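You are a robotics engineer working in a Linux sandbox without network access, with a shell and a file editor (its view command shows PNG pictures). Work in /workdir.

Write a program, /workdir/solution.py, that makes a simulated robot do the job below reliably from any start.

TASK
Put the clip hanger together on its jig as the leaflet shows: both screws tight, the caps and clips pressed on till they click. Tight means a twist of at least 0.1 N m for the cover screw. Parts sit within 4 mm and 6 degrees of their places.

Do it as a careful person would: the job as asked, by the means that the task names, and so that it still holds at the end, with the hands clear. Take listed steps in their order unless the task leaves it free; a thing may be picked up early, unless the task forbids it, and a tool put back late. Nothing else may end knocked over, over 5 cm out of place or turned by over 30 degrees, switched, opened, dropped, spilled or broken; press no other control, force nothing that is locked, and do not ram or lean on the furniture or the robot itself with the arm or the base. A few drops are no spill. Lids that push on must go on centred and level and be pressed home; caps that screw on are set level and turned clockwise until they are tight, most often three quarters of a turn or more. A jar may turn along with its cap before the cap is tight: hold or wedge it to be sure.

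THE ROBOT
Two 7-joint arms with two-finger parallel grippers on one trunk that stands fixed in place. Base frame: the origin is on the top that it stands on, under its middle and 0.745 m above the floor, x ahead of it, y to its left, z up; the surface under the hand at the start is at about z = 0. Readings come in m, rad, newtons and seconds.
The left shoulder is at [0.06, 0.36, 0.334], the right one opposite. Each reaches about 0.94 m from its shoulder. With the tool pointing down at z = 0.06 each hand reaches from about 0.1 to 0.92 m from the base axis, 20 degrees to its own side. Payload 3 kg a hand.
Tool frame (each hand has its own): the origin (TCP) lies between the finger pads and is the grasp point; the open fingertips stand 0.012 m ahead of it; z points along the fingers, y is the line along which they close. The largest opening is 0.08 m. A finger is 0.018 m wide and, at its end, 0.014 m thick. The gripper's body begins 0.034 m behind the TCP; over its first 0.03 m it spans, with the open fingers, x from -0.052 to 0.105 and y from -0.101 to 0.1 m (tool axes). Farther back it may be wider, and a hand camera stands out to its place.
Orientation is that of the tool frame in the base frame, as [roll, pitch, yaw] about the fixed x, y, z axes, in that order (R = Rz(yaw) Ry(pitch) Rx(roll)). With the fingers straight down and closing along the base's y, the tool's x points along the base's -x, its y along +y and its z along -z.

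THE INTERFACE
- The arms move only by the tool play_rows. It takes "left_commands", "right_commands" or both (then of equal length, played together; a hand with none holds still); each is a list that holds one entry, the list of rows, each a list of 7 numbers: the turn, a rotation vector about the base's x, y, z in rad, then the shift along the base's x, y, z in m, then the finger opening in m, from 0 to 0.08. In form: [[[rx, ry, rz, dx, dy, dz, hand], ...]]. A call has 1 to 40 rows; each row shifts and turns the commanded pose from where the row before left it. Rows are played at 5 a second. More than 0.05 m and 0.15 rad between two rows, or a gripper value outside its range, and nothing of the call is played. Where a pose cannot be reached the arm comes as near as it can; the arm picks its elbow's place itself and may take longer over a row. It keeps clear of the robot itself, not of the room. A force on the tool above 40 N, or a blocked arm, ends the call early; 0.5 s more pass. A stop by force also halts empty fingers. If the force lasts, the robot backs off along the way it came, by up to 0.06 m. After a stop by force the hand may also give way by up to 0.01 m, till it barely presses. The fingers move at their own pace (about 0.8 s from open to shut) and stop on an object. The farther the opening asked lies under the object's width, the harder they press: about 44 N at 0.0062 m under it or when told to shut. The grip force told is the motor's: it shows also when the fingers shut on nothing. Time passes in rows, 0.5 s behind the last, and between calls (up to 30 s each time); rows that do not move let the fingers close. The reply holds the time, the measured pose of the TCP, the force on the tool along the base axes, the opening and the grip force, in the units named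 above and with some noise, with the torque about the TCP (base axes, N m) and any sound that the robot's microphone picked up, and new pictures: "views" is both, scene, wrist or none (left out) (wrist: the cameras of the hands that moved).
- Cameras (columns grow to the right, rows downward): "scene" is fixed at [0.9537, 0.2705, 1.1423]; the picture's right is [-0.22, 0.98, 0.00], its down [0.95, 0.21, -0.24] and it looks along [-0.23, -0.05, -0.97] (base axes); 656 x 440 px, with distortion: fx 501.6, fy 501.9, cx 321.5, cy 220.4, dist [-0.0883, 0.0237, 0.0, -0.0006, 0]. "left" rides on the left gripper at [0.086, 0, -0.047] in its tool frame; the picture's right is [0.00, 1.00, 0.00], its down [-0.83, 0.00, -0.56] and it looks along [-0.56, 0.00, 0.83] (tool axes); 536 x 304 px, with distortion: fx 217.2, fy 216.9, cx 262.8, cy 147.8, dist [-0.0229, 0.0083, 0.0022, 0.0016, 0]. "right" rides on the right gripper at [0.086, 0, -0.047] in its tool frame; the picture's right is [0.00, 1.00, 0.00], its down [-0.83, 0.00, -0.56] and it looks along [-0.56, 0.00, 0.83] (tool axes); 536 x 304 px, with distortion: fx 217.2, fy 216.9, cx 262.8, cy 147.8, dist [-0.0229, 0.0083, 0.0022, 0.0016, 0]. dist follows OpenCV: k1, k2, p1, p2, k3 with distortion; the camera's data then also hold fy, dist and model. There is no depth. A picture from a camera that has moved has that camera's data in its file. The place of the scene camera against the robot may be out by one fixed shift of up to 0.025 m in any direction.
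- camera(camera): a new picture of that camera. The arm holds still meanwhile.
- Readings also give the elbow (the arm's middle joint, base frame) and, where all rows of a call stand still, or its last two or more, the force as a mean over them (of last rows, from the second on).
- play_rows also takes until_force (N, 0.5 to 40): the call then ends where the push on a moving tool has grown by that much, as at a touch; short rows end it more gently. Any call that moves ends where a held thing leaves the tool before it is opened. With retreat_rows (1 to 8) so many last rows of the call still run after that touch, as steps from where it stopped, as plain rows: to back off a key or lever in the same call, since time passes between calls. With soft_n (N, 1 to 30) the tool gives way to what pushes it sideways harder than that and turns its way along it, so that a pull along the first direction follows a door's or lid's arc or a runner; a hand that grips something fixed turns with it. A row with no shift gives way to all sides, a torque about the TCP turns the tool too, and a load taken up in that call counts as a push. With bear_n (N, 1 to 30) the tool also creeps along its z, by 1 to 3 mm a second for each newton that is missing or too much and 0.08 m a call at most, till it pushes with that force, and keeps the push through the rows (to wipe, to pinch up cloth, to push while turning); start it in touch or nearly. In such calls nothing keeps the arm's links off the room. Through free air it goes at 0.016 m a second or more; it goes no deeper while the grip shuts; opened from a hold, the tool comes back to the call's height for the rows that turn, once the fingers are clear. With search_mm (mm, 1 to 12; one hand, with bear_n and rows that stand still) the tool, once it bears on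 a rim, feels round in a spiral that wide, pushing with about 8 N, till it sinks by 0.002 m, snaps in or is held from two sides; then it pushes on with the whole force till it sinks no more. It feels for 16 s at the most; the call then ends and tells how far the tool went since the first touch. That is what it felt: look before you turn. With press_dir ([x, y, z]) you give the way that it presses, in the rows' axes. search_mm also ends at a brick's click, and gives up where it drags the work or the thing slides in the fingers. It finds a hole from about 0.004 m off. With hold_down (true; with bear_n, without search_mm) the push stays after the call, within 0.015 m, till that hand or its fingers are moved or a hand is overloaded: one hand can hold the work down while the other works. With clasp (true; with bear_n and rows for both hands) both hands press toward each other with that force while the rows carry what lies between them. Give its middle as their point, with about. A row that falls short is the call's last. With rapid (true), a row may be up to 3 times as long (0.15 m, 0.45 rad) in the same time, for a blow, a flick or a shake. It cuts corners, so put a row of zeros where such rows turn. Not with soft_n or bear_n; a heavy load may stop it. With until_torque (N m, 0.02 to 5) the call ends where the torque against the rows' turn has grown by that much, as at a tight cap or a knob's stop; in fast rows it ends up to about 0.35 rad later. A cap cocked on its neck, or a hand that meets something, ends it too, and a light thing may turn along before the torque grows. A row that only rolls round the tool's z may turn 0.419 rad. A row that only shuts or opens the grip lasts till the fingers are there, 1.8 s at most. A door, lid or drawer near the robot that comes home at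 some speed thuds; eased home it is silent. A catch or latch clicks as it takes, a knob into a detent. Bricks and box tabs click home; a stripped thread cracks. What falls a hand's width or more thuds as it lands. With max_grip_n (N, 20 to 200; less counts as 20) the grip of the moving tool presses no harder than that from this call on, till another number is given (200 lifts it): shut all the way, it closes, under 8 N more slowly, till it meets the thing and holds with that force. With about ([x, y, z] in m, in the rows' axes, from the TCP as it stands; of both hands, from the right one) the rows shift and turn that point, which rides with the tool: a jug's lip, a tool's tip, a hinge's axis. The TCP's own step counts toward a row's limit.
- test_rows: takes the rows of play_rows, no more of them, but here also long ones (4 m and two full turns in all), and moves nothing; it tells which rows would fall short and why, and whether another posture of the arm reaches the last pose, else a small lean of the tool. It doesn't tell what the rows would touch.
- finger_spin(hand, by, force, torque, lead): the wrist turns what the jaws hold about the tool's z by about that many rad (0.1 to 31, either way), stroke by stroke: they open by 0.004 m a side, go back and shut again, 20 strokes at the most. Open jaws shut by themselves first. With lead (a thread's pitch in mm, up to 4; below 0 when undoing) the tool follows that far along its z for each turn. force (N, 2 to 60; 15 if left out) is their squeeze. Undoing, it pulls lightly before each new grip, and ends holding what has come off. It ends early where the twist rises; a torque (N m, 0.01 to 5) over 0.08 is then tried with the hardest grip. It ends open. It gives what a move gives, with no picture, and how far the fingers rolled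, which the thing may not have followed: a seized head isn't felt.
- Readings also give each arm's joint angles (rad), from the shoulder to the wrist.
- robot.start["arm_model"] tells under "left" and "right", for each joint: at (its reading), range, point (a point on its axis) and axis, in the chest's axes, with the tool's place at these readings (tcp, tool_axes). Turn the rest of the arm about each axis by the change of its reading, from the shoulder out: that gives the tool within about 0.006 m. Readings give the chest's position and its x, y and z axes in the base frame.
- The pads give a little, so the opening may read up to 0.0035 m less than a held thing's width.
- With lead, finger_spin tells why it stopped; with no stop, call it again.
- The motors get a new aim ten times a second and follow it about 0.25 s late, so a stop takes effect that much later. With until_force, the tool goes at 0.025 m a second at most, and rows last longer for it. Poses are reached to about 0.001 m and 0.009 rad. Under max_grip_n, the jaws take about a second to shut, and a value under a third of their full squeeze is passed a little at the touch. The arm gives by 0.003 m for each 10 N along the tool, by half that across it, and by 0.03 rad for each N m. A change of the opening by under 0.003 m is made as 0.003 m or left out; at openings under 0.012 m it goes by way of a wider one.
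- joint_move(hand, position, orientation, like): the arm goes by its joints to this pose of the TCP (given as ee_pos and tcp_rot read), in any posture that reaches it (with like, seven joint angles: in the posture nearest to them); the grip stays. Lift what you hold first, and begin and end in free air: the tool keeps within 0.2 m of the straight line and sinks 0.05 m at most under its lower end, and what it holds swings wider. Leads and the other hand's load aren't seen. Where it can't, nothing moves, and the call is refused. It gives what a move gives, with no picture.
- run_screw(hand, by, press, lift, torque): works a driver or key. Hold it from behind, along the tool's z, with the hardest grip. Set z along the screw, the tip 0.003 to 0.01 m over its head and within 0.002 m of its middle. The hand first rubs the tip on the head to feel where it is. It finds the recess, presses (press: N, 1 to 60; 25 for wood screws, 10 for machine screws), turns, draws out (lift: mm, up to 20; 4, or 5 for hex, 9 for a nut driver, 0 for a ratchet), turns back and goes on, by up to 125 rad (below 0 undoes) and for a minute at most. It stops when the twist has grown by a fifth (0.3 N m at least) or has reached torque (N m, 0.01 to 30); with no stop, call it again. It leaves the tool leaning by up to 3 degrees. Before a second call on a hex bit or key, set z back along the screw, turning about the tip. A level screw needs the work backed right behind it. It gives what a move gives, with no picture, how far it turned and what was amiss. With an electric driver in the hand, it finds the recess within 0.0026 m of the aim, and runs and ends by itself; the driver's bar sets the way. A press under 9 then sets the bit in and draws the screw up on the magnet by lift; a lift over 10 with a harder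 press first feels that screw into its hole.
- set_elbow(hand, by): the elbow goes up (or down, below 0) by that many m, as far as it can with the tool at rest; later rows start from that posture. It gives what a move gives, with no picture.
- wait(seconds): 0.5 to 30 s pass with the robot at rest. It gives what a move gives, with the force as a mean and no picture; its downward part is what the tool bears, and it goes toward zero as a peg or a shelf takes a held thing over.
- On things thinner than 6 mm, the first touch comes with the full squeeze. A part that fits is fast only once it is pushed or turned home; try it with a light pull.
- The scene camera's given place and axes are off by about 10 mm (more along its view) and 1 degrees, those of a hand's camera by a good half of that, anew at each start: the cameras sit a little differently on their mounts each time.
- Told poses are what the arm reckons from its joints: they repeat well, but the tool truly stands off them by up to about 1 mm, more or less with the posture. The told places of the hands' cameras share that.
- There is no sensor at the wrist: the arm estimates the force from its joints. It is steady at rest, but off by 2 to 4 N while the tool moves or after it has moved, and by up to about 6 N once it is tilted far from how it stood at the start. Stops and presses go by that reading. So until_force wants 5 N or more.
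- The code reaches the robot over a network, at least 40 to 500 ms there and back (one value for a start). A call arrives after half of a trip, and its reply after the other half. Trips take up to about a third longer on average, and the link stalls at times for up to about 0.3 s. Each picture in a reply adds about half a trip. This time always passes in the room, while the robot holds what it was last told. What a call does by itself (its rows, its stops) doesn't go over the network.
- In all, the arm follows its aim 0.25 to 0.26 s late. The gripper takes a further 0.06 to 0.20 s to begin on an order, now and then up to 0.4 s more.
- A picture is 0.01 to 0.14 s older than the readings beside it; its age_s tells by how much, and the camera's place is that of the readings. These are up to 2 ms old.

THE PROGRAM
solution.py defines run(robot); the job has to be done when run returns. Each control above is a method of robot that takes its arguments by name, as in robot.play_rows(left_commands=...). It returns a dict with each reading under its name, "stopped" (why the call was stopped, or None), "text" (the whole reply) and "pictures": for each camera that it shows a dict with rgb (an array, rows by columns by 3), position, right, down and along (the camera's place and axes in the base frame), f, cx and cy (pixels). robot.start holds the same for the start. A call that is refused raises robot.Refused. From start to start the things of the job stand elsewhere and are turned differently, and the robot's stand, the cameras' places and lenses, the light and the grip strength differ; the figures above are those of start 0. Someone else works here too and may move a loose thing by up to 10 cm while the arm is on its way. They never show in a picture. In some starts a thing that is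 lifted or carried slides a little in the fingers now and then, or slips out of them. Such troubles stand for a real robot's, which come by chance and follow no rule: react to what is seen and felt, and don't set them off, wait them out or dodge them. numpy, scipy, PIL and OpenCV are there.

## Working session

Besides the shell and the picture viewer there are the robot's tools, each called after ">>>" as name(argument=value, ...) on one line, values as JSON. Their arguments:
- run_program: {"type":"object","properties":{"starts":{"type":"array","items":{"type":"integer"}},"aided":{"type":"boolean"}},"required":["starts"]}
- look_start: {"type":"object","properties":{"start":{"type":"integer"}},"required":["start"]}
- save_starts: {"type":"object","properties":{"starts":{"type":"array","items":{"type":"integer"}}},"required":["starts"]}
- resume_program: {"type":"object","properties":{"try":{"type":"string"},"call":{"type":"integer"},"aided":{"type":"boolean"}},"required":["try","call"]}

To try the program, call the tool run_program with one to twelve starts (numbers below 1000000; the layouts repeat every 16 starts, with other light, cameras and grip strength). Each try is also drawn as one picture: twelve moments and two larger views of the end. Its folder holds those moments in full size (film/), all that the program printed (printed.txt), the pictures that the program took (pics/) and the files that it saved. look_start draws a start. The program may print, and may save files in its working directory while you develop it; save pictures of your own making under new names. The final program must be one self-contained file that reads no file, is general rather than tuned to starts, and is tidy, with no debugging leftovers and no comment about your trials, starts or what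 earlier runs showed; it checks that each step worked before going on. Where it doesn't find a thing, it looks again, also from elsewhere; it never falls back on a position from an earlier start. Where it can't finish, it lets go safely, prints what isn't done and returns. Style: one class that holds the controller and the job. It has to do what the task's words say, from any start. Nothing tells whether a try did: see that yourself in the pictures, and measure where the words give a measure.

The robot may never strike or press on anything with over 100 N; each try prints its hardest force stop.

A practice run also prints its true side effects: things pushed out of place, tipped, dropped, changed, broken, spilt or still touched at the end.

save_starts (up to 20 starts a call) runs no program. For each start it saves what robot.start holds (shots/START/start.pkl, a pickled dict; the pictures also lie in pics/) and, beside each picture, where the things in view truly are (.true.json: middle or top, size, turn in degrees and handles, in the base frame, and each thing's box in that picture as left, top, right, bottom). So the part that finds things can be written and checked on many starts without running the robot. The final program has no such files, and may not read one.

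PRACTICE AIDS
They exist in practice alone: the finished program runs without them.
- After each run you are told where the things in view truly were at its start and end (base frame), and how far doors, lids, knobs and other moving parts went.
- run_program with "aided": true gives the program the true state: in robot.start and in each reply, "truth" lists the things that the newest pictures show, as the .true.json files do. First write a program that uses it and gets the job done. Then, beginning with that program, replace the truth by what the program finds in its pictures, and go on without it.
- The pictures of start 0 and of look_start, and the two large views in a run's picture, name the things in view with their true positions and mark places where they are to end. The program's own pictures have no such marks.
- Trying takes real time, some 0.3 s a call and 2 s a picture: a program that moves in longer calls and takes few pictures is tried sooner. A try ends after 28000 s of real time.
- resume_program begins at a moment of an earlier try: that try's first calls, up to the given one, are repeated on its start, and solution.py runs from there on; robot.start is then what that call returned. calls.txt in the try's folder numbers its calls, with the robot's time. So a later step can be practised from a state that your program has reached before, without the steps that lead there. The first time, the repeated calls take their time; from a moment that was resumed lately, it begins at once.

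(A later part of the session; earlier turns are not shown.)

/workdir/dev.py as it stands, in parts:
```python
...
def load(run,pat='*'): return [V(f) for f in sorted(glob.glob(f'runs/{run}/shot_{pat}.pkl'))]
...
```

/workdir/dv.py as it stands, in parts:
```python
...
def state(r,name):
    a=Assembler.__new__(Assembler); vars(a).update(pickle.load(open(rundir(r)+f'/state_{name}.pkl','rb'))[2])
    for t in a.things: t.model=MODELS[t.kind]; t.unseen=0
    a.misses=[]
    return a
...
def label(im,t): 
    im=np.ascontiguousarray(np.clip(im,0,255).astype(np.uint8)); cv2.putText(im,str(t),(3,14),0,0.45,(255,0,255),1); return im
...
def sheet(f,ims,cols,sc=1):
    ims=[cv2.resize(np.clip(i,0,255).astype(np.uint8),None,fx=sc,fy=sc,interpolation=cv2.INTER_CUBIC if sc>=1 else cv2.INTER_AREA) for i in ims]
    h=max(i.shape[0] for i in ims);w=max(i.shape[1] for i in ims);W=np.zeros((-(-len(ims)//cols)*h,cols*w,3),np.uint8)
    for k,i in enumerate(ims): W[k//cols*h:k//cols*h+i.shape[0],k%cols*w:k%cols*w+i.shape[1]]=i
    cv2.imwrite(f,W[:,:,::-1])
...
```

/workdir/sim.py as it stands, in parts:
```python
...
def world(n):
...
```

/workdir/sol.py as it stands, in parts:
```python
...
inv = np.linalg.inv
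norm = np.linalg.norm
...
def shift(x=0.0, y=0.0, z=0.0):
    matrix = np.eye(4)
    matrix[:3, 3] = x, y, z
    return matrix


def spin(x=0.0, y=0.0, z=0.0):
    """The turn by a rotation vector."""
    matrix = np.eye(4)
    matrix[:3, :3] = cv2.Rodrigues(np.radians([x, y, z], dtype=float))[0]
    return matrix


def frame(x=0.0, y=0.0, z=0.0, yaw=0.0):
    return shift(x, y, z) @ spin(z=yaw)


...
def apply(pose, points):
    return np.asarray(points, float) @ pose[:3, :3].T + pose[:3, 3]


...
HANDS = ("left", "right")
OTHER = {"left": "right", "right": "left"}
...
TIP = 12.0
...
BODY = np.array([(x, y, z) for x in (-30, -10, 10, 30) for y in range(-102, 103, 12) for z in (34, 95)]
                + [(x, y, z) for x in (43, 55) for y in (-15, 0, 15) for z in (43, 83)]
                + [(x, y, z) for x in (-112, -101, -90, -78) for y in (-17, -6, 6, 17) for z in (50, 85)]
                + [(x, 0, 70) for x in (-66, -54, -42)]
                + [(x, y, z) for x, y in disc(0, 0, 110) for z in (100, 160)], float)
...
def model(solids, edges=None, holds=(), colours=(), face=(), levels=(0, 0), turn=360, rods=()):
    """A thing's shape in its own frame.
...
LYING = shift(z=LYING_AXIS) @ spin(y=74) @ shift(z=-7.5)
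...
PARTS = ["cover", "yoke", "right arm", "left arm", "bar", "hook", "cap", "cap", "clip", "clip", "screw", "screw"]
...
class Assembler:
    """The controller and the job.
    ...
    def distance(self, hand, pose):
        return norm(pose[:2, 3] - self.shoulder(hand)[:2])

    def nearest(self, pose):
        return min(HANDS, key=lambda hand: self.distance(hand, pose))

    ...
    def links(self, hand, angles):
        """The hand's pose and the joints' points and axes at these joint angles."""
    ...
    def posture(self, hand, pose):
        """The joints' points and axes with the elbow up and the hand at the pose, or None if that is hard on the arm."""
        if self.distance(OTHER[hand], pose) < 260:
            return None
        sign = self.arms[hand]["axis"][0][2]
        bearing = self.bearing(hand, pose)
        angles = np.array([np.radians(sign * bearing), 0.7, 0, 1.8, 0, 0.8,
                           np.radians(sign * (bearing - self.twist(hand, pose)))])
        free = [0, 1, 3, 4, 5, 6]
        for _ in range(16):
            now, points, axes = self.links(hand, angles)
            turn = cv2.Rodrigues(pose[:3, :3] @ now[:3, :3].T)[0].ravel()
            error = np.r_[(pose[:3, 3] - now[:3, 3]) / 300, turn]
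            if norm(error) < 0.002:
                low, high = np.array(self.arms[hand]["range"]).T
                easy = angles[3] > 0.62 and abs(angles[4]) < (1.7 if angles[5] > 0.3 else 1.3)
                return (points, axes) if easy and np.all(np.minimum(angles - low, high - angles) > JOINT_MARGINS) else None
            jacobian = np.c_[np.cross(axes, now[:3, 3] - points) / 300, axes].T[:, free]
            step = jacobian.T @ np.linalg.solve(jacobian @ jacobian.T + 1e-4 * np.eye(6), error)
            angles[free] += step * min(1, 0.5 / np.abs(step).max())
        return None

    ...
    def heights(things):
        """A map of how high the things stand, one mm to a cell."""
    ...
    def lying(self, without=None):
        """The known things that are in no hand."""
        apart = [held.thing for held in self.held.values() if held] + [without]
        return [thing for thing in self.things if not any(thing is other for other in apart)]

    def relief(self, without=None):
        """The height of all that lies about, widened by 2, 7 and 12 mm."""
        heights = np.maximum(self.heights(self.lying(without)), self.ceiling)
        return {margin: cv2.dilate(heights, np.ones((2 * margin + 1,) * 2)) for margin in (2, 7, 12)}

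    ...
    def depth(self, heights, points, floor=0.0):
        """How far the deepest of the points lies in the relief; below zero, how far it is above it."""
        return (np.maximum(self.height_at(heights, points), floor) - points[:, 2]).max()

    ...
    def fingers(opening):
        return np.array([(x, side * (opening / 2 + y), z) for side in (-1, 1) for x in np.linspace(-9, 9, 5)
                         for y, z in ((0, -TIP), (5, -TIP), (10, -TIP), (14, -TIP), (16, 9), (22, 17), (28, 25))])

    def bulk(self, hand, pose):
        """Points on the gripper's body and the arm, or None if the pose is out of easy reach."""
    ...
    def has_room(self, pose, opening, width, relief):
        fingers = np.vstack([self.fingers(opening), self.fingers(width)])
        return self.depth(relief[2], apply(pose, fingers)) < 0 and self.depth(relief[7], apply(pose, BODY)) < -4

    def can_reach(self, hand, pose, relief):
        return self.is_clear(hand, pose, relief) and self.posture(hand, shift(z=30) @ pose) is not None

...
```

```bash
cd /workdir && cat > t3.py <<'E'
exec(open('dv.py').read())
import multiprocessing as mp
exec(open('sol.py').read().replace('self.distance(OTHER[hand], pose) < 260','False').replace('0.7, 0, 1.8, 0, 0.8','0.7, self.swing, 1.8, 0, 0.8').replace('return (points, axes) if easy','self.q=angles\n                return (points, axes) if easy'))
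TH=Assembler.thing
a=state('48_249','clip1'); a.swing=0
c=[t for t in a.things if t.kind=='clip' and not t.fitted][0]
H=a.heights(a.lying(c)); rel={m:cv2.dilate(H,np.ones((2*m+1,)*2)) for m in (0,2,4,7,12,20,30)}
def clear(p): return max([m for m in rel if a.depth(rel[m],p)<-4],default=-1)
def f(x):
    hand,s,yaw,pitch,a.swing=x
    pose=c.pose@shift(0,-10+s,4); pose=frame(*pose[:3,3],yaw)@spin(y=pitch)@shift(z=TIP)
    cb=clear(apply(pose,BODY))
    if cb<2: return None
    b=a.bulk(hand,pose)
    if b is None: return None
    return min(cb,clear(b)),cb,clear(b[len(BODY):]),x,a.q.round(1).tolist(),a.posture(hand,pose)[0][3].round().tolist()
X=[(h,s,y,p,w) for h in HANDS for s in(-20,-10,0,10) for y in range(-180,180,5) for p in (-20,-15,-10,-5,0,10,20) for w in(-1.5,-1.2,-.9,-.6,0,.6,.9,1.2,1.5)]
with mp.Pool(2) as p: R=[r for r in p.map(f,X,50) if r]
R.sort(key=lambda r:(-r[0],-r[2],abs(r[3][3])))
print(len(R),sum(r[0]>=4 for r in R))
for h in HANDS:
  for r in [r for r in R if r[3][0]==h][:22]: print(r)
E
time python3 t3.py
```

```text
175 0
(-1, 2, -1, ('right', 10, -95, 0, 0), [1.4, 0.7, 0.0, 2.0, 0.0, 0.4, -3.2], [104.0, -106.0, 535.0])
(-1, 2, -1, ('right', 10, -95, 0, 0.6), [0.8, 0.8, 0.6, 2.0, -0.8, 0.6, -2.7], [223.0, -136.0, 507.0])
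(-1, 2, -1, ('right', 10, -95, 0, 0.9), [0.5, 1.0, 0.9, 2.0, -1.1, 0.8, -2.5], [285.0, -161.0, 462.0])
(-1, 2, -1, ('right', 10, -95, 0, 1.2), [0.3, 1.4, 1.2, 1.9, -1.5, 1.2, -2.5], [339.0, -196.0, 373.0])
(-1, 2, -1, ('right', 10, -90, 0, 0), [1.4, 0.7, 0.0, 2.0, 0.0, 0.4, -3.3], [104.0, -106.0, 535.0])
(-1, 2, -1, ('right', 10, -90, 0, 0.6), [0.8, 0.8, 0.6, 2.0, -0.8, 0.6, -2.8], [223.0, -136.0, 507.0])
(-1, 2, -1, ('right', 10, -90, 0, 0.9), [0.5, 1.0, 0.9, 2.0, -1.1, 0.8, -2.6], [285.0, -161.0, 462.0])
(-1, 2, -1, ('right', 10, -90, 0, 1.2), [0.3, 1.4, 1.2, 1.9, -1.5, 1.2, -2.5], [339.0, -196.0, 373.0])
(-1, 2, -1, ('right', 10, -85, 0, 0), [1.4, 0.7, 0.0, 2.0, 0.0, 0.4, -3.4], [104.0, -106.0, 535.0])
(-1, 2, -1, ('right', 10, -85, 0, 0.6), [0.8, 0.8, 0.6, 2.0, -0.8, 0.6, -2.9], [223.0, -136.0, 507.0])
(-1, 2, -1, ('right', 10, -85, 0, 0.9), [0.5, 1.0, 0.9, 2.0, -1.1, 0.8, -2.7], [285.0, -161.0, 462.0])
(-1, 2, -1, ('right', 10, -85, 0, 1.2), [0.3, 1.4, 1.2, 1.9, -1.5, 1.2, -2.6], [339.0, -196.0, 373.0])
(-1, 4, -1, ('right', 10, -105, -5, -0.6), [2.0, 0.8, -0.6, 1.9, 0.7, 0.7, -3.5], [-12.0, -90.0, 502.0])
(-1, 4, -1, ('right', 10, -105, -5, 0), [1.4, 0.7, 0.0, 2.0, 0.0, 0.6, -3.1], [105.0, -102.0, 529.0])
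(-1, 4, -1, ('right', 10, -105, -5, 0.6), [0.8, 0.8, 0.6, 1.9, -0.7, 0.7, -2.6], [220.0, -130.0, 502.0])
(-1, 4, -1, ('right', 10, -105, -5, 0.9), [0.5, 1.0, 0.9, 1.9, -1.0, 0.9, -2.4], [281.0, -154.0, 458.0])
(-1, 4, -1, ('right', 10, -105, -5, 1.2), [0.3, 1.4, 1.2, 1.9, -1.4, 1.2, -2.3], [332.0, -184.0, 373.0])
(-1, 4, -1, ('right', 10, -100, -5, -0.6), [2.0, 0.8, -0.6, 1.9, 0.7, 0.7, -3.6], [-13.0, -90.0, 502.0])
(-1, 4, -1, ('right', 10, -100, -5, 0), [1.4, 0.7, 0.0, 2.0, 0.0, 0.6, -3.1], [105.0, -102.0, 529.0])
(-1, 4, -1, ('right', 10, -100, -5, 0.6), [0.8, 0.8, 0.6, 1.9, -0.7, 0.7, -2.7], [219.0, -130.0, 502.0])
(-1, 4, -1, ('right', 10, -100, -5, 0.9), [0.5, 1.0, 0.9, 1.9, -1.0, 0.9, -2.5], [280.0, -153.0, 458.0])
(-1, 4, -1, ('right', 10, -100, -5, 1.2), [0.3, 1.4, 1.2, 1.9, -1.4, 1.2, -2.4], [332.0, -183.0, 374.0])
real	0m4.453s
user	0m7.945s
sys	0m0.148s
```

```bash
cd /workdir && cat > t4.py <<'E'
exec(open('t3.py').read().split('def f(x)')[0])
def corner(p):
    q=apply(inv(lf.pose),p); dx=max(abs(q[0])-210,0); u=np.clip(q[1]*.5+(q[2]-5)*.866,0,300); return norm([dx,q[1]-u*.5,q[2]-5-u*.866])
lf=[t for t in a.things if t.kind=='leaflet'][0]
for x in [(s,-95,p,w) for s,p in((0,-10),(0,-15),(-10,-15),(-10,-20)) for w in (.6,.9,1.2)]:
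    s,yaw,pitch,a.swing=x; hand='right'
    pose=c.pose@shift(0,-10+s,4); pose=frame(*pose[:3,3],yaw)@spin(y=pitch)@shift(z=TIP)
    r=a.posture(hand,pose)
    if not r: print(x,None); continue
    joints,axes=r
    back = axes[4] * np.sign(axes[4] @ (joints[3] - joints[4])); inward = axes[5] * a.arms[hand]["axis"][0][2]
    balls = [(apply(pose, (0, 0, 207)), 55), (joints[4], 75)]+[(joints[4] + along * back + aside * inward, radius + along / 15) for along in range(0, 331, 30) for aside, radius in ((0, 62), (np.interp(along, (120, 270), (82, 10)), 54))]
    d=[corner(p)-r for p,r in balls]; k=int(np.argmin(d))
    print(x,'wrist',joints[4].round(),'inward',inward.round(2),'worst',k,balls[k][0].round(),'%.0f'%d[k],'hand %.0f wrist %.0f'%(d[0],d[1]),'body %.0f'%min(corner(p) for p in apply(pose,BODY)),clear(apply(pose,BODY)))
E
python3 t4.py
```

```text
(0, -95, -10, 0.6) wrist [190. 162. 234.] inward [-0.97 -0.22  0.05] worst 1 [190. 162. 234.] -44 hand 40 wrist -44 body 27 4
(0, -95, -10, 0.9) wrist [204. 167. 233.] inward [-0.92 -0.38  0.08] worst 5 [138. 116. 259.] -53 hand 40 wrist -32 body 27 4
(0, -95, -10, 1.2) wrist [213. 171. 232.] inward [-0.87 -0.48  0.1 ] worst 5 [155. 108. 252.] -48 hand 40 wrist -23 body 27 4
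(0, -95, -15, 0.6) wrist [189. 182. 237.] inward [-0.98 -0.18  0.07] worst 1 [189. 182. 237.] -33 hand 58 wrist -33 body 32 7
(0, -95, -15, 0.9) wrist [202. 186. 236.] inward [-0.94 -0.33  0.11] worst 5 [135. 137. 264.] -53 hand 58 wrist -22 body 32 7
(0, -95, -15, 1.2) wrist [212. 190. 235.] inward [-0.89 -0.44  0.14] worst 5 [153. 130. 258.] -47 hand 58 wrist -14 body 32 7
(-10, -95, -15, 0.6) wrist [195. 175. 237.] inward [-0.98 -0.18  0.07] worst 5 [120. 142. 266.] -37 hand 52 wrist -33 body 25 4
(-10, -95, -15, 0.9) wrist [209. 178. 236.] inward [-0.94 -0.33  0.11] worst 5 [141. 130. 264.] -54 hand 52 wrist -21 body 25 4
(-10, -95, -15, 1.2) wrist [218. 182. 235.] inward [-0.89 -0.43  0.14] worst 3 [145. 147. 246.] -51 hand 52 wrist -13 body 25 4
(-10, -95, -20, 0.6) wrist [195. 195. 239.] inward [-0.99 -0.15  0.09] worst 5 [119. 163. 268.] -34 hand 70 wrist -19 body 30 4
(-10, -95, -20, 0.9) wrist [208. 198. 237.] inward [-0.95 -0.29  0.13] worst 5 [140. 152. 267.] -54 hand 70 wrist -10 body 30 4
(-10, -95, -20, 1.2) wrist [218. 201. 236.] inward [-0.9  -0.39  0.17] worst 5 [157. 144. 261.] -42 hand 70 wrist -2 body 30 4
```

```bash
cd /workdir && cat > t3.py <<'E'
exec(open('dv.py').read())
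import multiprocessing as mp
a=state('48_249','clip1')
c=[t for t in a.things if t.kind=='clip' and not t.fitted][0]
lf=[t for t in a.things if t.kind=='leaflet'][0]; IL=inv(lf.pose)
def corner(p):
    q=apply(IL,np.atleast_2d(p)); dx=np.maximum(abs(q[:,0])-210,0); u=np.clip(q[:,1]*.5+(q[:,2]-5)*.866,0,300); return norm([dx,q[:,1]-u*.5,q[:,2]-5-u*.866],axis=0)
H=a.heights([t for t in a.lying(c) if t is not lf]); rel={m:cv2.dilate(H,np.ones((2*m+1,)*2)) for m in (0,2,4,7,12,20,30)}
def clear(p): return max([m for m in rel if a.depth(rel[m],p)<-4],default=-1)
low,high=np.array(a.arms['left']['range']).T
def ik(hand,pose,q,fix):
    free=[i for i in range(7) if i!=fix]; q=np.array(q,float)
    for _ in range(30):
        now,points,axes=a.links(hand,q); turn=cv2.Rodrigues(pose[:3,:3]@now[:3,:3].T)[0].ravel(); e=np.r_[(pose[:3,3]-now[:3,3])/300,turn]
        if norm(e)<.002:
            q=(q-low)%(2*np.pi)+low
            return (q,points,axes) if np.all(q<high-.03) and np.all(q>low+.03) else None
        J=np.c_[np.cross(axes,now[:3,3]-points)/300,axes].T[:,free]; s=J.T@np.linalg.solve(J@J.T+1e-4*np.eye(6),e); q[free]+=s*min(1,.5/abs(s).max())
def f(x):
    s,yaw,pitch=x; hand='left'; rng=np.random.default_rng(0); out=[]
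    pose=c.pose@shift(0,-10+s,4); pose=frame(*pose[:3,3],yaw)@spin(y=pitch)@shift(z=TIP)
    B=apply(pose,BODY); cb=min(clear(B),corner(B).min())
    if cb<4: return []
    for q5 in np.arange(-2.8,2.81,.4):
      got=[]
      for k in range(6):
        q=rng.uniform(low,high); q[4]=q5; q[3]=2.6; q[1]=rng.uniform(0,1.2); q[0]=rng.uniform(-2.5,1)
        r=ik(hand,pose,q,4)
        if not r or any(abs(r[0]-g).max()<.05 for g in got): continue
        q,joints,axes=r; got.append(q)
        back = axes[4] * np.sign(axes[4] @ (joints[3] - joints[4])); inward = axes[5] * a.arms[hand]["axis"][0][2]
        balls = [(apply(pose, (0, 0, 207)), 55), (joints[4], 75),(joints[3],72),(joints[3]+70*axes[3],72),(joints[3]-70*axes[3],72)]+[(joints[4] + along * back + aside * inward, radius + along / 15) for along in range(0, 331, 30) for aside, radius in ((0, 62), (np.interp(along, (120, 270), (82, 10)), 54))]
        C=np.array([b[0] for b in balls]); R=np.array([b[1] for b in balls]); d=(corner(C)-R).min(); tab=(C[:,2]-R).min()
        base=(norm(np.c_[C[:,:2]-(60,360),np.maximum(C[:,2]-334,0)],axis=1)-R-58).min()
        out.append((round(min(d,tab,base+10,cb+10)),round(d),round(base),round(cb),x,q.round(1).tolist(),joints[3].round().tolist()))
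    return out
X=[(s,y,p) for s in(-20,-5,10) for y in range(-180,180,15) for p in (-30,-20,-10,0,10,20,30)]
if __name__=='__main__':
  with mp.Pool(2) as p: R=sum(p.map(f,X,5),[])
  R.sort(key=lambda r:-r[0]); print(len(R))
  for r in R[:30]: print(r)
E
time python3 t3.py
```

```text
473
(37, 37, 47, 30, (-5, 90, 10), [-0.1, 0.4, 0.6, 2.9, -2.8, 0.2, -1.4], [245.0, 330.0, 602.0])
(30, 63, 38, 20, (-20, -90, -20), [2.5, -0.6, -2.3, 2.9, -2.8, 0.3, 1.2], [277.0, 461.0, 556.0])
(30, 63, 38, 20, (-20, -90, -20), [-0.7, 0.6, 0.8, 2.9, -2.8, 0.3, 1.2], [277.0, 461.0, 556.0])
(27, 27, 62, 19, (-20, -90, -10), [-0.0, 0.4, 0.5, 2.8, -2.8, 0.1, 1.7], [243.0, 319.0, 601.0])
(27, 27, 40, 19, (-20, -90, -10), [-0.5, 0.5, 0.8, 2.9, -2.4, 0.3, 1.0], [269.0, 419.0, 578.0])
(27, 27, 62, 19, (-20, 90, 10), [-0.0, 0.4, 0.5, 2.8, -2.8, 0.1, -1.4], [243.0, 318.0, 601.0])
(27, 27, 41, 19, (-20, 90, 10), [-0.5, 0.5, 0.8, 2.9, -2.4, 0.3, -2.1], [269.0, 418.0, 578.0])
(27, 37, 17, 30, (-5, 90, 10), [-0.7, 0.6, 0.8, 3.0, -2.4, 0.4, -2.2], [266.0, 454.0, 569.0])
(24, 63, 38, 14, (-20, 90, 20), [-0.7, 0.6, 0.8, 2.9, -2.8, 0.3, -1.9], [277.0, 461.0, 556.0])
(22, 37, 47, 12, (-5, -90, -10), [-0.1, 0.4, 0.6, 2.9, -2.8, 0.2, 1.7], [245.0, 330.0, 602.0])
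(22, 37, 17, 12, (-5, -90, -10), [-0.7, 0.6, 0.8, 3.0, -2.4, 0.4, 0.9], [266.0, 453.0, 570.0])
(22, 45, 32, 12, (10, 90, 10), [-0.2, 0.4, 0.6, 2.9, -2.8, 0.2, -1.5], [246.0, 343.0, 602.0])
(22, 36, 27, 12, (10, 105, 10), [-0.1, 0.4, 0.6, 3.0, -2.8, 0.2, -1.2], [236.0, 333.0, 608.0])
(21, 30, 113, 11, (10, -180, -20), [0.4, 0.5, 0.2, 2.6, -2.8, -0.3, 0.2], [269.0, 261.0, 565.0])
(21, 30, 113, 11, (10, -180, -20), [0.6, 0.5, -0.1, 2.7, -2.4, -0.3, -0.3], [255.0, 243.0, 569.0])
(21, 30, 76, 11, (10, -180, -20), [0.9, 0.5, -0.5, 2.8, -2.0, -0.4, -0.7], [227.0, 203.0, 567.0])
(21, 30, 113, 11, (10, 0, 20), [0.4, 0.5, 0.2, 2.6, -2.8, -0.3, -3.0], [269.0, 261.0, 565.0])
(21, 30, 113, 11, (10, 0, 20), [0.6, 0.5, -0.1, 2.7, -2.4, -0.3, -3.4], [255.0, 243.0, 569.0])
(20, 31, 42, 10, (-5, 105, 10), [-0.0, 0.3, 0.6, 2.9, -2.8, 0.2, -1.1], [234.0, 320.0, 608.0])
(19, 97, 14, 9, (-20, 90, 30), [-1.1, 0.9, 0.7, 2.9, -2.8, 0.3, -2.4], [238.0, 593.0, 478.0])
(19, 65, 20, 9, (-20, 90, 30), [2.5, -0.6, -2.3, 2.9, 2.8, 0.3, -1.1], [272.0, 429.0, 573.0])
(19, 65, 20, 9, (-20, 90, 30), [-0.6, 0.6, 0.9, 2.9, 2.8, 0.3, -1.1], [272.0, 429.0, 573.0])
(18, 27, 155, 8, (10, -15, 30), [0.6, 0.7, 0.0, 2.5, -2.8, -0.5, -3.1], [273.0, 214.0, 534.0])
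(18, 27, 16, 8, (10, -15, 30), [-1.4, 1.6, 1.0, 2.9, -1.6, 1.6, 1.3], [191.0, 654.0, 277.0])
(18, 27, 38, 8, (10, -15, 30), [-0.9, 0.9, 1.0, 2.9, -1.2, 0.8, 1.2], [278.0, 529.0, 509.0])
(18, 27, 38, 8, (10, -15, 30), [2.2, -0.9, -2.1, 2.9, -1.2, 0.8, 1.2], [278.0, 529.0, 509.0])
(18, 27, 48, 8, (10, -15, 30), [-0.6, 0.5, 0.9, 3.0, -0.8, 0.5, 0.9], [265.0, 421.0, 581.0])
(17, 37, 49, 7, (-20, -165, 30), [-0.4, -0.8, 2.6, 2.9, 2.0, 0.1, -2.7], [-172.0, 209.0, 507.0])
(17, 37, 81, 7, (-20, -165, 30), [2.5, 0.7, -0.5, 2.8, 2.4, -0.1, -3.2], [-131.0, 169.0, 518.0])
(17, 63, 55, 7, (-20, -105, -20), [2.6, -0.6, -2.4, 2.8, -2.8, 0.1, 1.1], [285.0, 435.0, 559.0])
real	0m18.125s
user	0m34.751s
sys	0m0.122s
```

```bash
cd /workdir; cat > t1.py <<'E'
exec(open('sim.py').read().split("if __name__")[0])
im=np.full((1150,760,3),255,np.uint8)
col={'clip':(255,0,0),'cap':(0,160,0),'screw':(0,0,0),'hook':(200,150,0),'yoke':(200,0,200),'cover':(0,200,200),'left arm':(0,0,255),'right arm':(0,0,255),'bar':(120,60,0),'leaflet':(150,150,150),'board':(220,200,150),'screwdriver':(255,120,120),'jig':(0,255,0)}
for n in range(16):
    a=world(n); d=np.array([665,170,0])-a.jig.pose[:3,3]
    for t in a.things:
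        if t.kind in col:
            p=apply(t.pose,t.model.skin)+d; h=cv2.convexHull(np.int32(np.c_[p[:,0]-180,750-p[:,1]]))
            cv2.polylines(im,[h],True,col[t.kind],2 if n==9 else 1)
cv2.imwrite('v/a.png',cv2.resize(im[:,:,::-1],None,fx=.8,fy=.8,interpolation=cv2.INTER_AREA))
E
python3 t1.py
```

```text
(no output)
```

View /workdir/v/a.png

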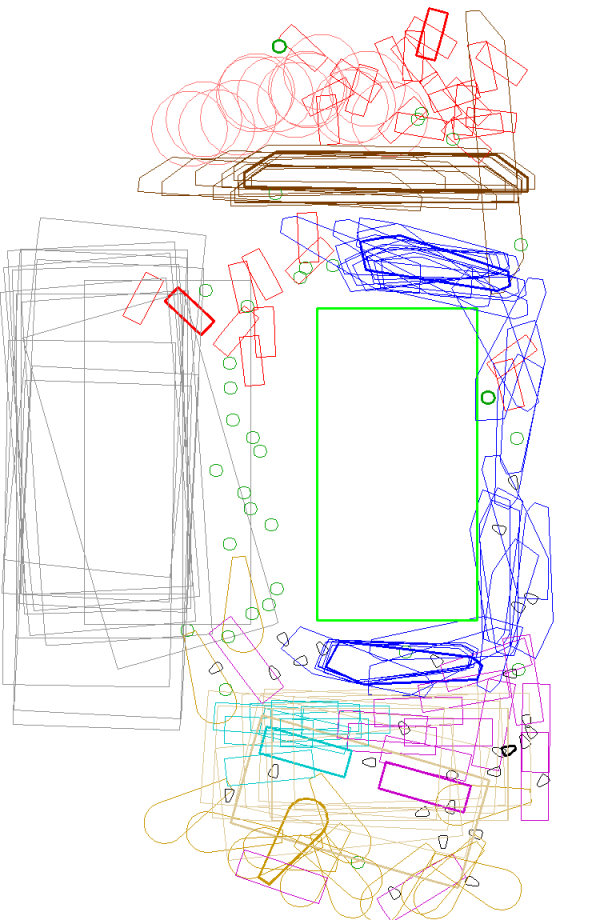

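```bash
cd /workdir && cat > mc.py <<'E'
# Monte Carlo of the planner on shuffled layouts
exec(open('sim.py').read().split("if __name__")[0])
from collections import defaultdict,Counter
true_world=world
W=[true_world(n) for n in range(16)]
def hull(t): return cv2.convexHull(np.float32(apply(t.pose,t.model.skin)[:,:2]))
def dist(s,t):
    f=lambda s,t:-max(cv2.pointPolygonTest(hull(t),tuple(map(float,p[:2])),True) for p in apply(s.pose,s.model.skin))
    return min(f(s,t),f(t,s))
def middle(t): return apply(t.pose,t.model.middle)
POOL=defaultdict(list)
for n,w in enumerate(W):
    for t in w.things:
        if t.kind!='base': POOL[t.kind].append(shift(*(np.array([665,170,0])-w.jig.pose[:3,3]))@t.pose)
NINE=int(os.environ.get('NINE',0))
def world(n):
    r=np.random.default_rng(n); a=true_world(9 if NINE else 0); a.things=[t for t in a.things if t.kind in('base','jig')]; D=shift(*(a.jig.pose[:3,3]-(665,170,0)))
    def ok(t,skip=()): 
        m=middle(t)
        return all(dist(t,o)>(8 if 'arm' in t.kind or t.kind in('bar','leaflet','board','screwdriver') else 14) for o in a.things if o.kind not in skip) and apply(inv(D)@t.pose,t.model.skin)[:,0].max()<872 and(t.kind=='leaflet' or min(a.distance(h,shift(*m)) for h in HANDS)<(830 if 'arm' in t.kind else 815))
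    for kind in ['leaflet','board','bar','screwdriver','right arm','left arm','yoke','hook','clip','clip','cap','cap','screw','screw']:
        for k in range(300):
            T=D@POOL[kind][r.integers(len(POOL[kind]))]; t=TH(kind,T); m=middle(t); small=kind in('yoke','hook','clip','cap','screw')
            j=r.uniform(-1,1,3)*((45,45,180) if small else (20,20,4)); j[2]+=180*r.integers(2)*('arm' in kind or kind=='bar')
            if kind=='cap': j[2]=0
            t.pose=shift(*j[:2])@shift(*m)@spin(z=j[2])@shift(*-m)@T
            if small: t.pose=shift(z={'screw':LYING[2,3],'hook':.5}.get(kind,0)-t.pose[2,3])@t.pose
            if kind=='screw': t.pose=frame(*t.pose[:2,3],0,j[2])@LYING
            if ok(t): a.things.append(t); break
        if kind=='board': a.things.append(TH('cover',t.pose@frame(40,82,18,90)))
    return a
if __name__=='__main__':
    if len(sys.argv)==1:
        G=defaultdict(list)
        for w in W:
            for s in w.things:
                if s.kind in PARTS: G[s.kind].append((round(min(dist(s,o) for o in w.things if o is not s and not(o.kind=='board' and dist(s,o)<0))),round(min(w.distance(h,shift(*middle(s))) for h in HANDS))))
        for k,v in G.items(): print(k,sorted(x[0] for x in v)[:8],sorted(x[1] for x in v)[-3:])
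    else:
        ns=range(int(sys.argv[1]),int(sys.argv[2])); bad=0
        with mp.Pool(2) as p:
            for s in p.imap(job,ns):
                bad+='FAIL' in s
                if 'FAIL' in s: print(s.split()[0],re.findall(r'\w\w:[^ ]*FAIL\([^)]*\)',s),flush=True)
        print(bad,'of',len(ns))
E
python3 mc.py; time python3 mc.py 0 60
```

```text
yoke [8, 18, 19, 21, 26, 31, 39, 45] [800, 815, 817]
hook [8, 11, 18, 28, 29, 30, 38, 39] [684, 715, 732]
left arm [-8, -2, 4, 4, 6, 11, 14, 16] [819, 822, 856]
right arm [-15, -3, -1, 1, 12, 13, 16, 19] [745, 759, 778]
cover [16, 30, 35, 38, 38, 38, 40, 40] [560, 560, 591]
bar [12, 14, 17, 19, 21, 22, 24, 25] [620, 636, 767]
screw [1, 16, 19, 19, 19, 23, 26, 26] [809, 844, 860]
cap [6, 17, 18, 26, 29, 29, 32, 32] [775, 782, 815]
clip [12, 21, 24, 25, 28, 29, 30, 34] [772, 785, 809]
21 ['ca:FAIL(657.9 580.9 0.0 y0.0 t0.0)']
30 ['ba:FAIL(605.3 509.5 0.0 y178.2 t0.0)']
36 ['ca:FAIL(506.8 552.0 0.0 y0.0 t0.0)']
Still running in the background as job /tmp/bash_jobs.1000/02d4a911bde8 (pid 13795).
```

```bash
cd /workdir && tail -n +10 /tmp/bash_jobs.1000/02d4a911bde8/stdout; cat /tmp/bash_jobs.1000/02d4a911bde8/stderr; cat > t1.py <<'E'
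import sys; A=sys.argv[1:]; sys.argv=['x']
exec(open('mc.py').read().split("if __name__=='__main__':\n    if len")[0])
ims=[]
for n in map(int,A):
    a=world(n); im=np.full((1150,760,3),255,np.uint8); d=np.array([665,170,0])-a.jig.pose[:3,3]
    for t in a.things:
        p=apply(t.pose,t.model.skin)+d; h=cv2.convexHull(np.int32(np.c_[p[:,0]-180,750-p[:,1]]))
        cv2.polylines(im,[h],True,(255,0,0) if t.kind in('cap','clip','screw') else (0,0,0),2)
    ims.append(label(cv2.resize(im,None,fx=.4,fy=.4,interpolation=cv2.INTER_AREA),n))
sheet('v/a.png',ims,4)
E
python3 t1.py $(tail -n +10 /tmp/bash_jobs.1000/02d4a911bde8/stdout | grep FAIL | cut -d' ' -f1 | head -8)
```

```text
21 ['ca:FAIL(657.9 580.9 0.0 y0.0 t0.0)']
30 ['ba:FAIL(605.3 509.5 0.0 y178.2 t0.0)']
36 ['ca:FAIL(506.8 552.0 0.0 y0.0 t0.0)']
58 ['ho:FAIL(455.0 -40.8 0.5 y-42.3 t0.0)', 'cl:FAIL(738.7 625.9 0.0 y-27.5 t0.0)']
59 ['ho:FAIL(502.5 77.8 0.5 y166.9 t0.0)']
5 of 60

real	15m13.536s
user	29m23.963s
sys	0m13.467s
```

View /workdir/v/a.png

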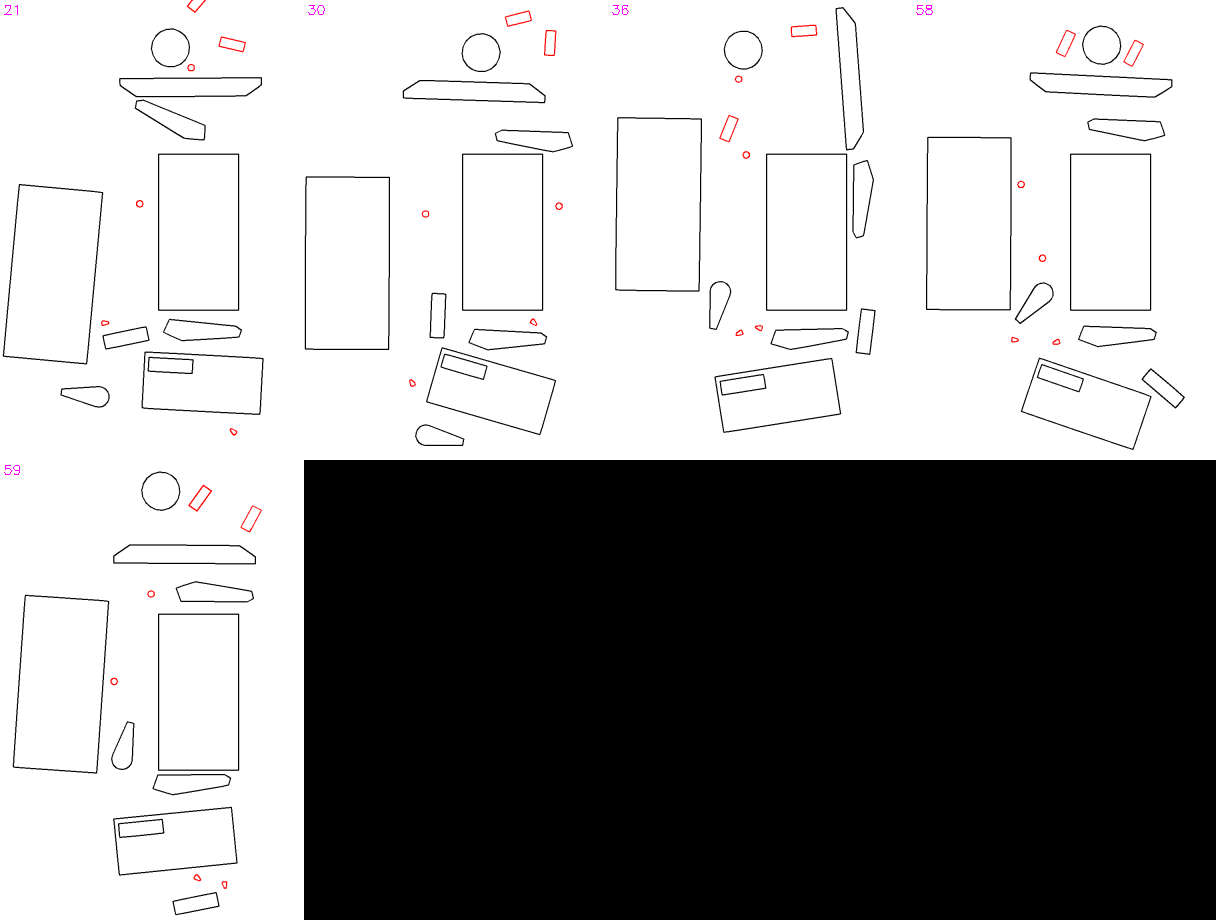

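```bash
cd /workdir && sed -n 60,124p src/b_models.py; sed -n 133,150p src/b_models.py; grep -n "^ROUND" src/*
```

```text
    holds += grip(1.5, 0, 0.5, range(0, 360, 10), 15, 0, 6, (0,), (-7, 7), 8, inv(LYING))
    return model([(disc(0, 0, 4.4), 0, 2), (disc(0, 0, 5.6), 2, 11), (disc(0, 0, 11), 11, 15)], None, holds, turn=1)


def arm_model(side):
    def sided(outline):
        return outline if side > 0 else mirrored(outline)

    root = sided([(9, -18), (55, -20), (60, 16), (9, 18)])
    limb = sided([(55, -20), (165, -75), (182, -72), (184, -54), (60, 16)])
    outline = sided([(9, -18), (55, -20), (165, -75), (182, -72), (184, -54), (60, 16), (9, 18)])
    outward = 90 + 90 * side
    return model([(root, 0, 14), (limb, 0, 14), (disc(side * STUD[0], STUD[1], 6), 14, 33)],
                 np.vstack([rim(outline, 14, trim=5), bore(side * 24, 0, 11.5, 14, 20), bore(side * 46, 0, 5.7, 14)]),
                 grip(side * 35, -1, 4, [outward], 36, 3) + grip(side * 35, -1, 4, [outward + 180], 36, 3, 2)
                 + [each for x, y, width, cost in ((85, -17, 33, 1), (115, -32, 31, 1), (150, -51, 29, 2))
                    for each in grip(side * x, y, 3, [-side * 28, 180 - side * 28], width, 6.5, cost)]
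                 + grip(side * STUD[0], STUD[1], 16, ROUND, 6, 2, 5), ["wood", "brass"], [root, limb], (1, 13))


def hook_model():
    block = box(0, 0, 16.1, 32.4)
    path = [(0, 19), (0, 44), (4, 51.9)] + arc(0, 77.8, 23.8, np.linspace(-50, 205, 14))
    wire = [strip(a, b, 3.6) for a, b in zip(path, path[1:])]
    return model([(block, 0, 14)] + [(piece, 5.8, 9.4) for piece in wire],
                 np.vstack([rim(block, 14, 2.5, 2.5), bore(0, 0, 6.3, 14)]),
                 grip(0, 16, 3, [-90], 16, 4) + grip(0, 5, 3, [-90, 90], 16, 7, 1) + grip(0, 32, 2, [-90, 90], 3.6, 3, 4),
                 ["brass", "wire"], [block] + wire, (6, 7), rods=[((*a, 7.6), (*b, 7.6), 1.8) for a, b in zip(path, path[1:])])


def bar_model():
    """A grip suits the bar's assembly if it leaves a ridge in sight of the hand's camera."""
    holds = grip(0, -28, 2, [0, 180], 14, 3)
    for x, yaw, cost in ((-25, 0, 0.5), (25, 180, 0.5), (-50, 0, 0.9), (50, 180, 0.9)):
        holds += grip(x, -28, 2, [yaw], 14, 3, cost) + grip(x, -28, 2, [yaw + 180], 14, 3, cost + 0.5)
    half = [(137, -35), (177, -7), (177, 10), (160, 10), (130, -21)]
    pieces = [box(0, -28, 270, 14), half, mirrored(half)]
    return model([(piece, 0, 12) for piece in pieces] + [(box(x, -28, 4, 13), 12, 15) for x in RIDGES],
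                 np.vstack([rim(half + mirrored(half), 12, 6, 5)]),
                 holds, ["brown"], pieces, (1, 11),
                 rods=[((x, -34, 13.2), (x, -22, 13.2), 2.1) for x in RIDGES])


LYING_AXIS = 4.3
LYING = shift(z=LYING_AXIS) @ spin(y=74) @ shift(z=-7.5)
PROPPED = shift(z=7.6) @ spin(y=29) @ shift(z=-7.5)
ROUND = range(0, 360, 30)
STUD = 166.0, -59.8
RIDGES = -100, -70, 70, 100
PLATE_TOP = 12.0
PLATE = box(0, -11, 390, 200)
BLOCKS = ([(box(x, y, 24, 6), PLATE_TOP, 16.4) for x in (-35, 35) for y in (-22, 22)]
          + [(box(x, 0, 6, 24), PLATE_TOP, 16.4) for x in (-60, 60)]
          + [(box(x, -55, 40, 40), PLATE_TOP, 16.2) for x in (-160, 160)] + [(box(0, 78, 64, 8), PLATE_TOP, 21.8)])
GUIDES = [(side * x, y) for side in (-1, 1) for x, y in ((5.5, 38), (131, -21), (115, -57))]
BOLTS = [(side * 183, y) for side in (-1, 1) for y in (77, 30)]
FITTINGS = (BLOCKS + [(disc(x, y, 7), PLATE_TOP, 31) for x, y in GUIDES]
            + [(disc(x, y, 14), PLATE_TOP, 14) for x, y in BOLTS])
BOARD_BLOCKS = [(box(-35, 103.5, 60, 8), 8, 18), (box(-35, -83, 20, 84), 8, 17),
                (box(40, 47, 38, 10), 8, 18), (box(40, 117, 38, 10), 8, 18)]
FLAT = box(0, 0, 110, 34)
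MODELS = {
    "jig": model([(PLATE, 0, PLATE_TOP)] + FITTINGS, np.vstack([rim(outline, z, trim=2.0) for outline, _, z in BLOCKS]),
                 (), ["wood"], [outline for outline, _, _ in BLOCKS], (14, 16)),
    "blocks": model(FITTINGS),
    "base": model([(box(-65, 0, 180, 200), 0, 35), (disc(0, 0, 160), 0, 50), (disc(0, 0, 140), 0, 700)]),
    "yoke": model([(FLAT, 0, 4), (disc(0, 0, 5.5), 4, 15.5)] + [(disc(x, 0, 10), 4, 18) for x in (-24, 24)]
                  + [(disc(x, 0, 4.5), 4, 23) for x in (-46, 46)],
                  np.vstack([rim(FLAT, 4, trim=4)] + [bore(x, 0, 5.1, 18) for x in (-24, 24)]),
                  grip(0, 0, 0.5, [0, 180], 34, 1.2)
                  + [each for x in (-24, 24) for each in grip(x, 0, 6, [-30, 0, 30, 150, 180, 210], 10, 4, 1)],
                  ["brass"], [FLAT], (1, 4), 180),
    "hook": hook_model(),
    "right arm": arm_model(1),
    "left arm": arm_model(-1),
    "cover": model([(FLAT, 0, 5)],
                   np.vstack([rim(FLAT, 5, trim=4)] + [bore(side * x, 0, diameter, 5) for side in (-1, 1)
                                                       for x, diameter in ((24, 6.6), (46, 5.8))]),
                   grip(0, 0, 0.5, [0, 180], 34, 1.5)
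                   + [each for x in (-20, 20, -40, 40) for each in grip(x, 0, 0.5, [0, 180], 34, 2.5, 1 + abs(x) / 20)],
                   ["brass"], [FLAT], (1, 4), 180),
    "screw": screw_model(),
    "bar": bar_model(),
src/b_models.py:106:ROUND = range(0, 360, 30)
```

```bash
cd /workdir && cat > t1.py <<'E'
import sys; A=sys.argv[1:]; sys.argv=['x']
exec(open('mc.py').read().split("if __name__=='__main__':\n    if len")[0])
for x in A:
    n,kind=x.split(':'); a=world(int(n)); sd=[t for t in a.things if t.kind=='screwdriver'][0]
    for t in a.things:
      if t.kind==kind:
        rel=a.relief(t); C=Counter()
        for h in t.model.holds:
            pose=t.pose@h.pose; hand=a.nearest(pose)
            if a.depth(rel[2],apply(pose,np.vstack([a.fingers(h.opening),a.fingers(h.width)])))>=0: C['fingers']+=1
            elif not a.has_room(pose,h.opening,h.width,rel): C['body']+=1
            elif a.posture(hand,pose) is None: C['posture']+=1
            elif not a.can_reach(hand,pose,rel): C['arm']+=1
            else: C['ok']+=1
        print(n,kind,P(t.pose),'to driver %.0f'%norm(middle(t)[:2]-sd.pose[:2,3]),dict(C))
E
python3 t1.py 21:cap 30:bar 36:cap 58:hook 58:clip 59:hook; python3 - <<'E'
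import json,glob
for f in glob.glob('/workdir/shots/0/pics/*scene*.true.json'):
    j=json.load(open(f)); j=j['things'] if isinstance(j,dict) else j
    for t in j:
        if 'screwdriver' in t['name']: print(t)
E
```

```text
21 cap (529.2 240.7 0.0 y0.0 t0.0) to driver 397 {'ok': 406, 'posture': 84, 'body': 122, 'arm': 36}
21 cap (657.9 580.9 0.0 y0.0 t0.0) to driver 71 {'fingers': 436, 'body': 206, 'posture': 6}
30 bar (605.3 509.5 0.0 y178.2 t0.0) to driver 98 {'fingers': 224, 'body': 172, 'posture': 24}
36 cap (525.6 362.7 0.0 y0.0 t0.0) to driver 262 {'ok': 476, 'posture': 94, 'body': 50, 'arm': 28}
36 cap (506.8 552.0 0.0 y0.0 t0.0) to driver 74 {'fingers': 422, 'body': 217, 'posture': 9}
58 hook (455.0 -40.8 0.5 y-42.3 t0.0) to driver 668 {'body': 210}
58 clip (560.4 632.5 0.0 y155.2 t0.0) to driver 90 {'body': 112, 'ok': 18, 'fingers': 38}
58 clip (738.7 625.9 0.0 y-27.5 t0.0) to driver 82 {'body': 82, 'fingers': 80, 'posture': 6}
59 hook (502.5 77.8 0.5 y166.9 t0.0) to driver 643 {'body': 210}
{'name': 'stubby screwdriver', 'centre': [0.501, 0.636, 0.052], 'size': [0.095, 0.036, 0.033], 'yaw': -77.0, 'tilt': 82, 'foot_top_z': [0.003, 0.102], 'handles': [[0.5, 0.64, 0.078]], 'box': [520, 159, 540, 178]}
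{'name': 'screwdriver stand', 'centre': [0.5, 0.638, 0.019], 'size': [0.06, 0.06, 0.038], 'yaw': 106.0, 'tilt': 0, 'foot_top_z': [0.0, 0.038], 'box': [503, 164, 534, 191]}
```

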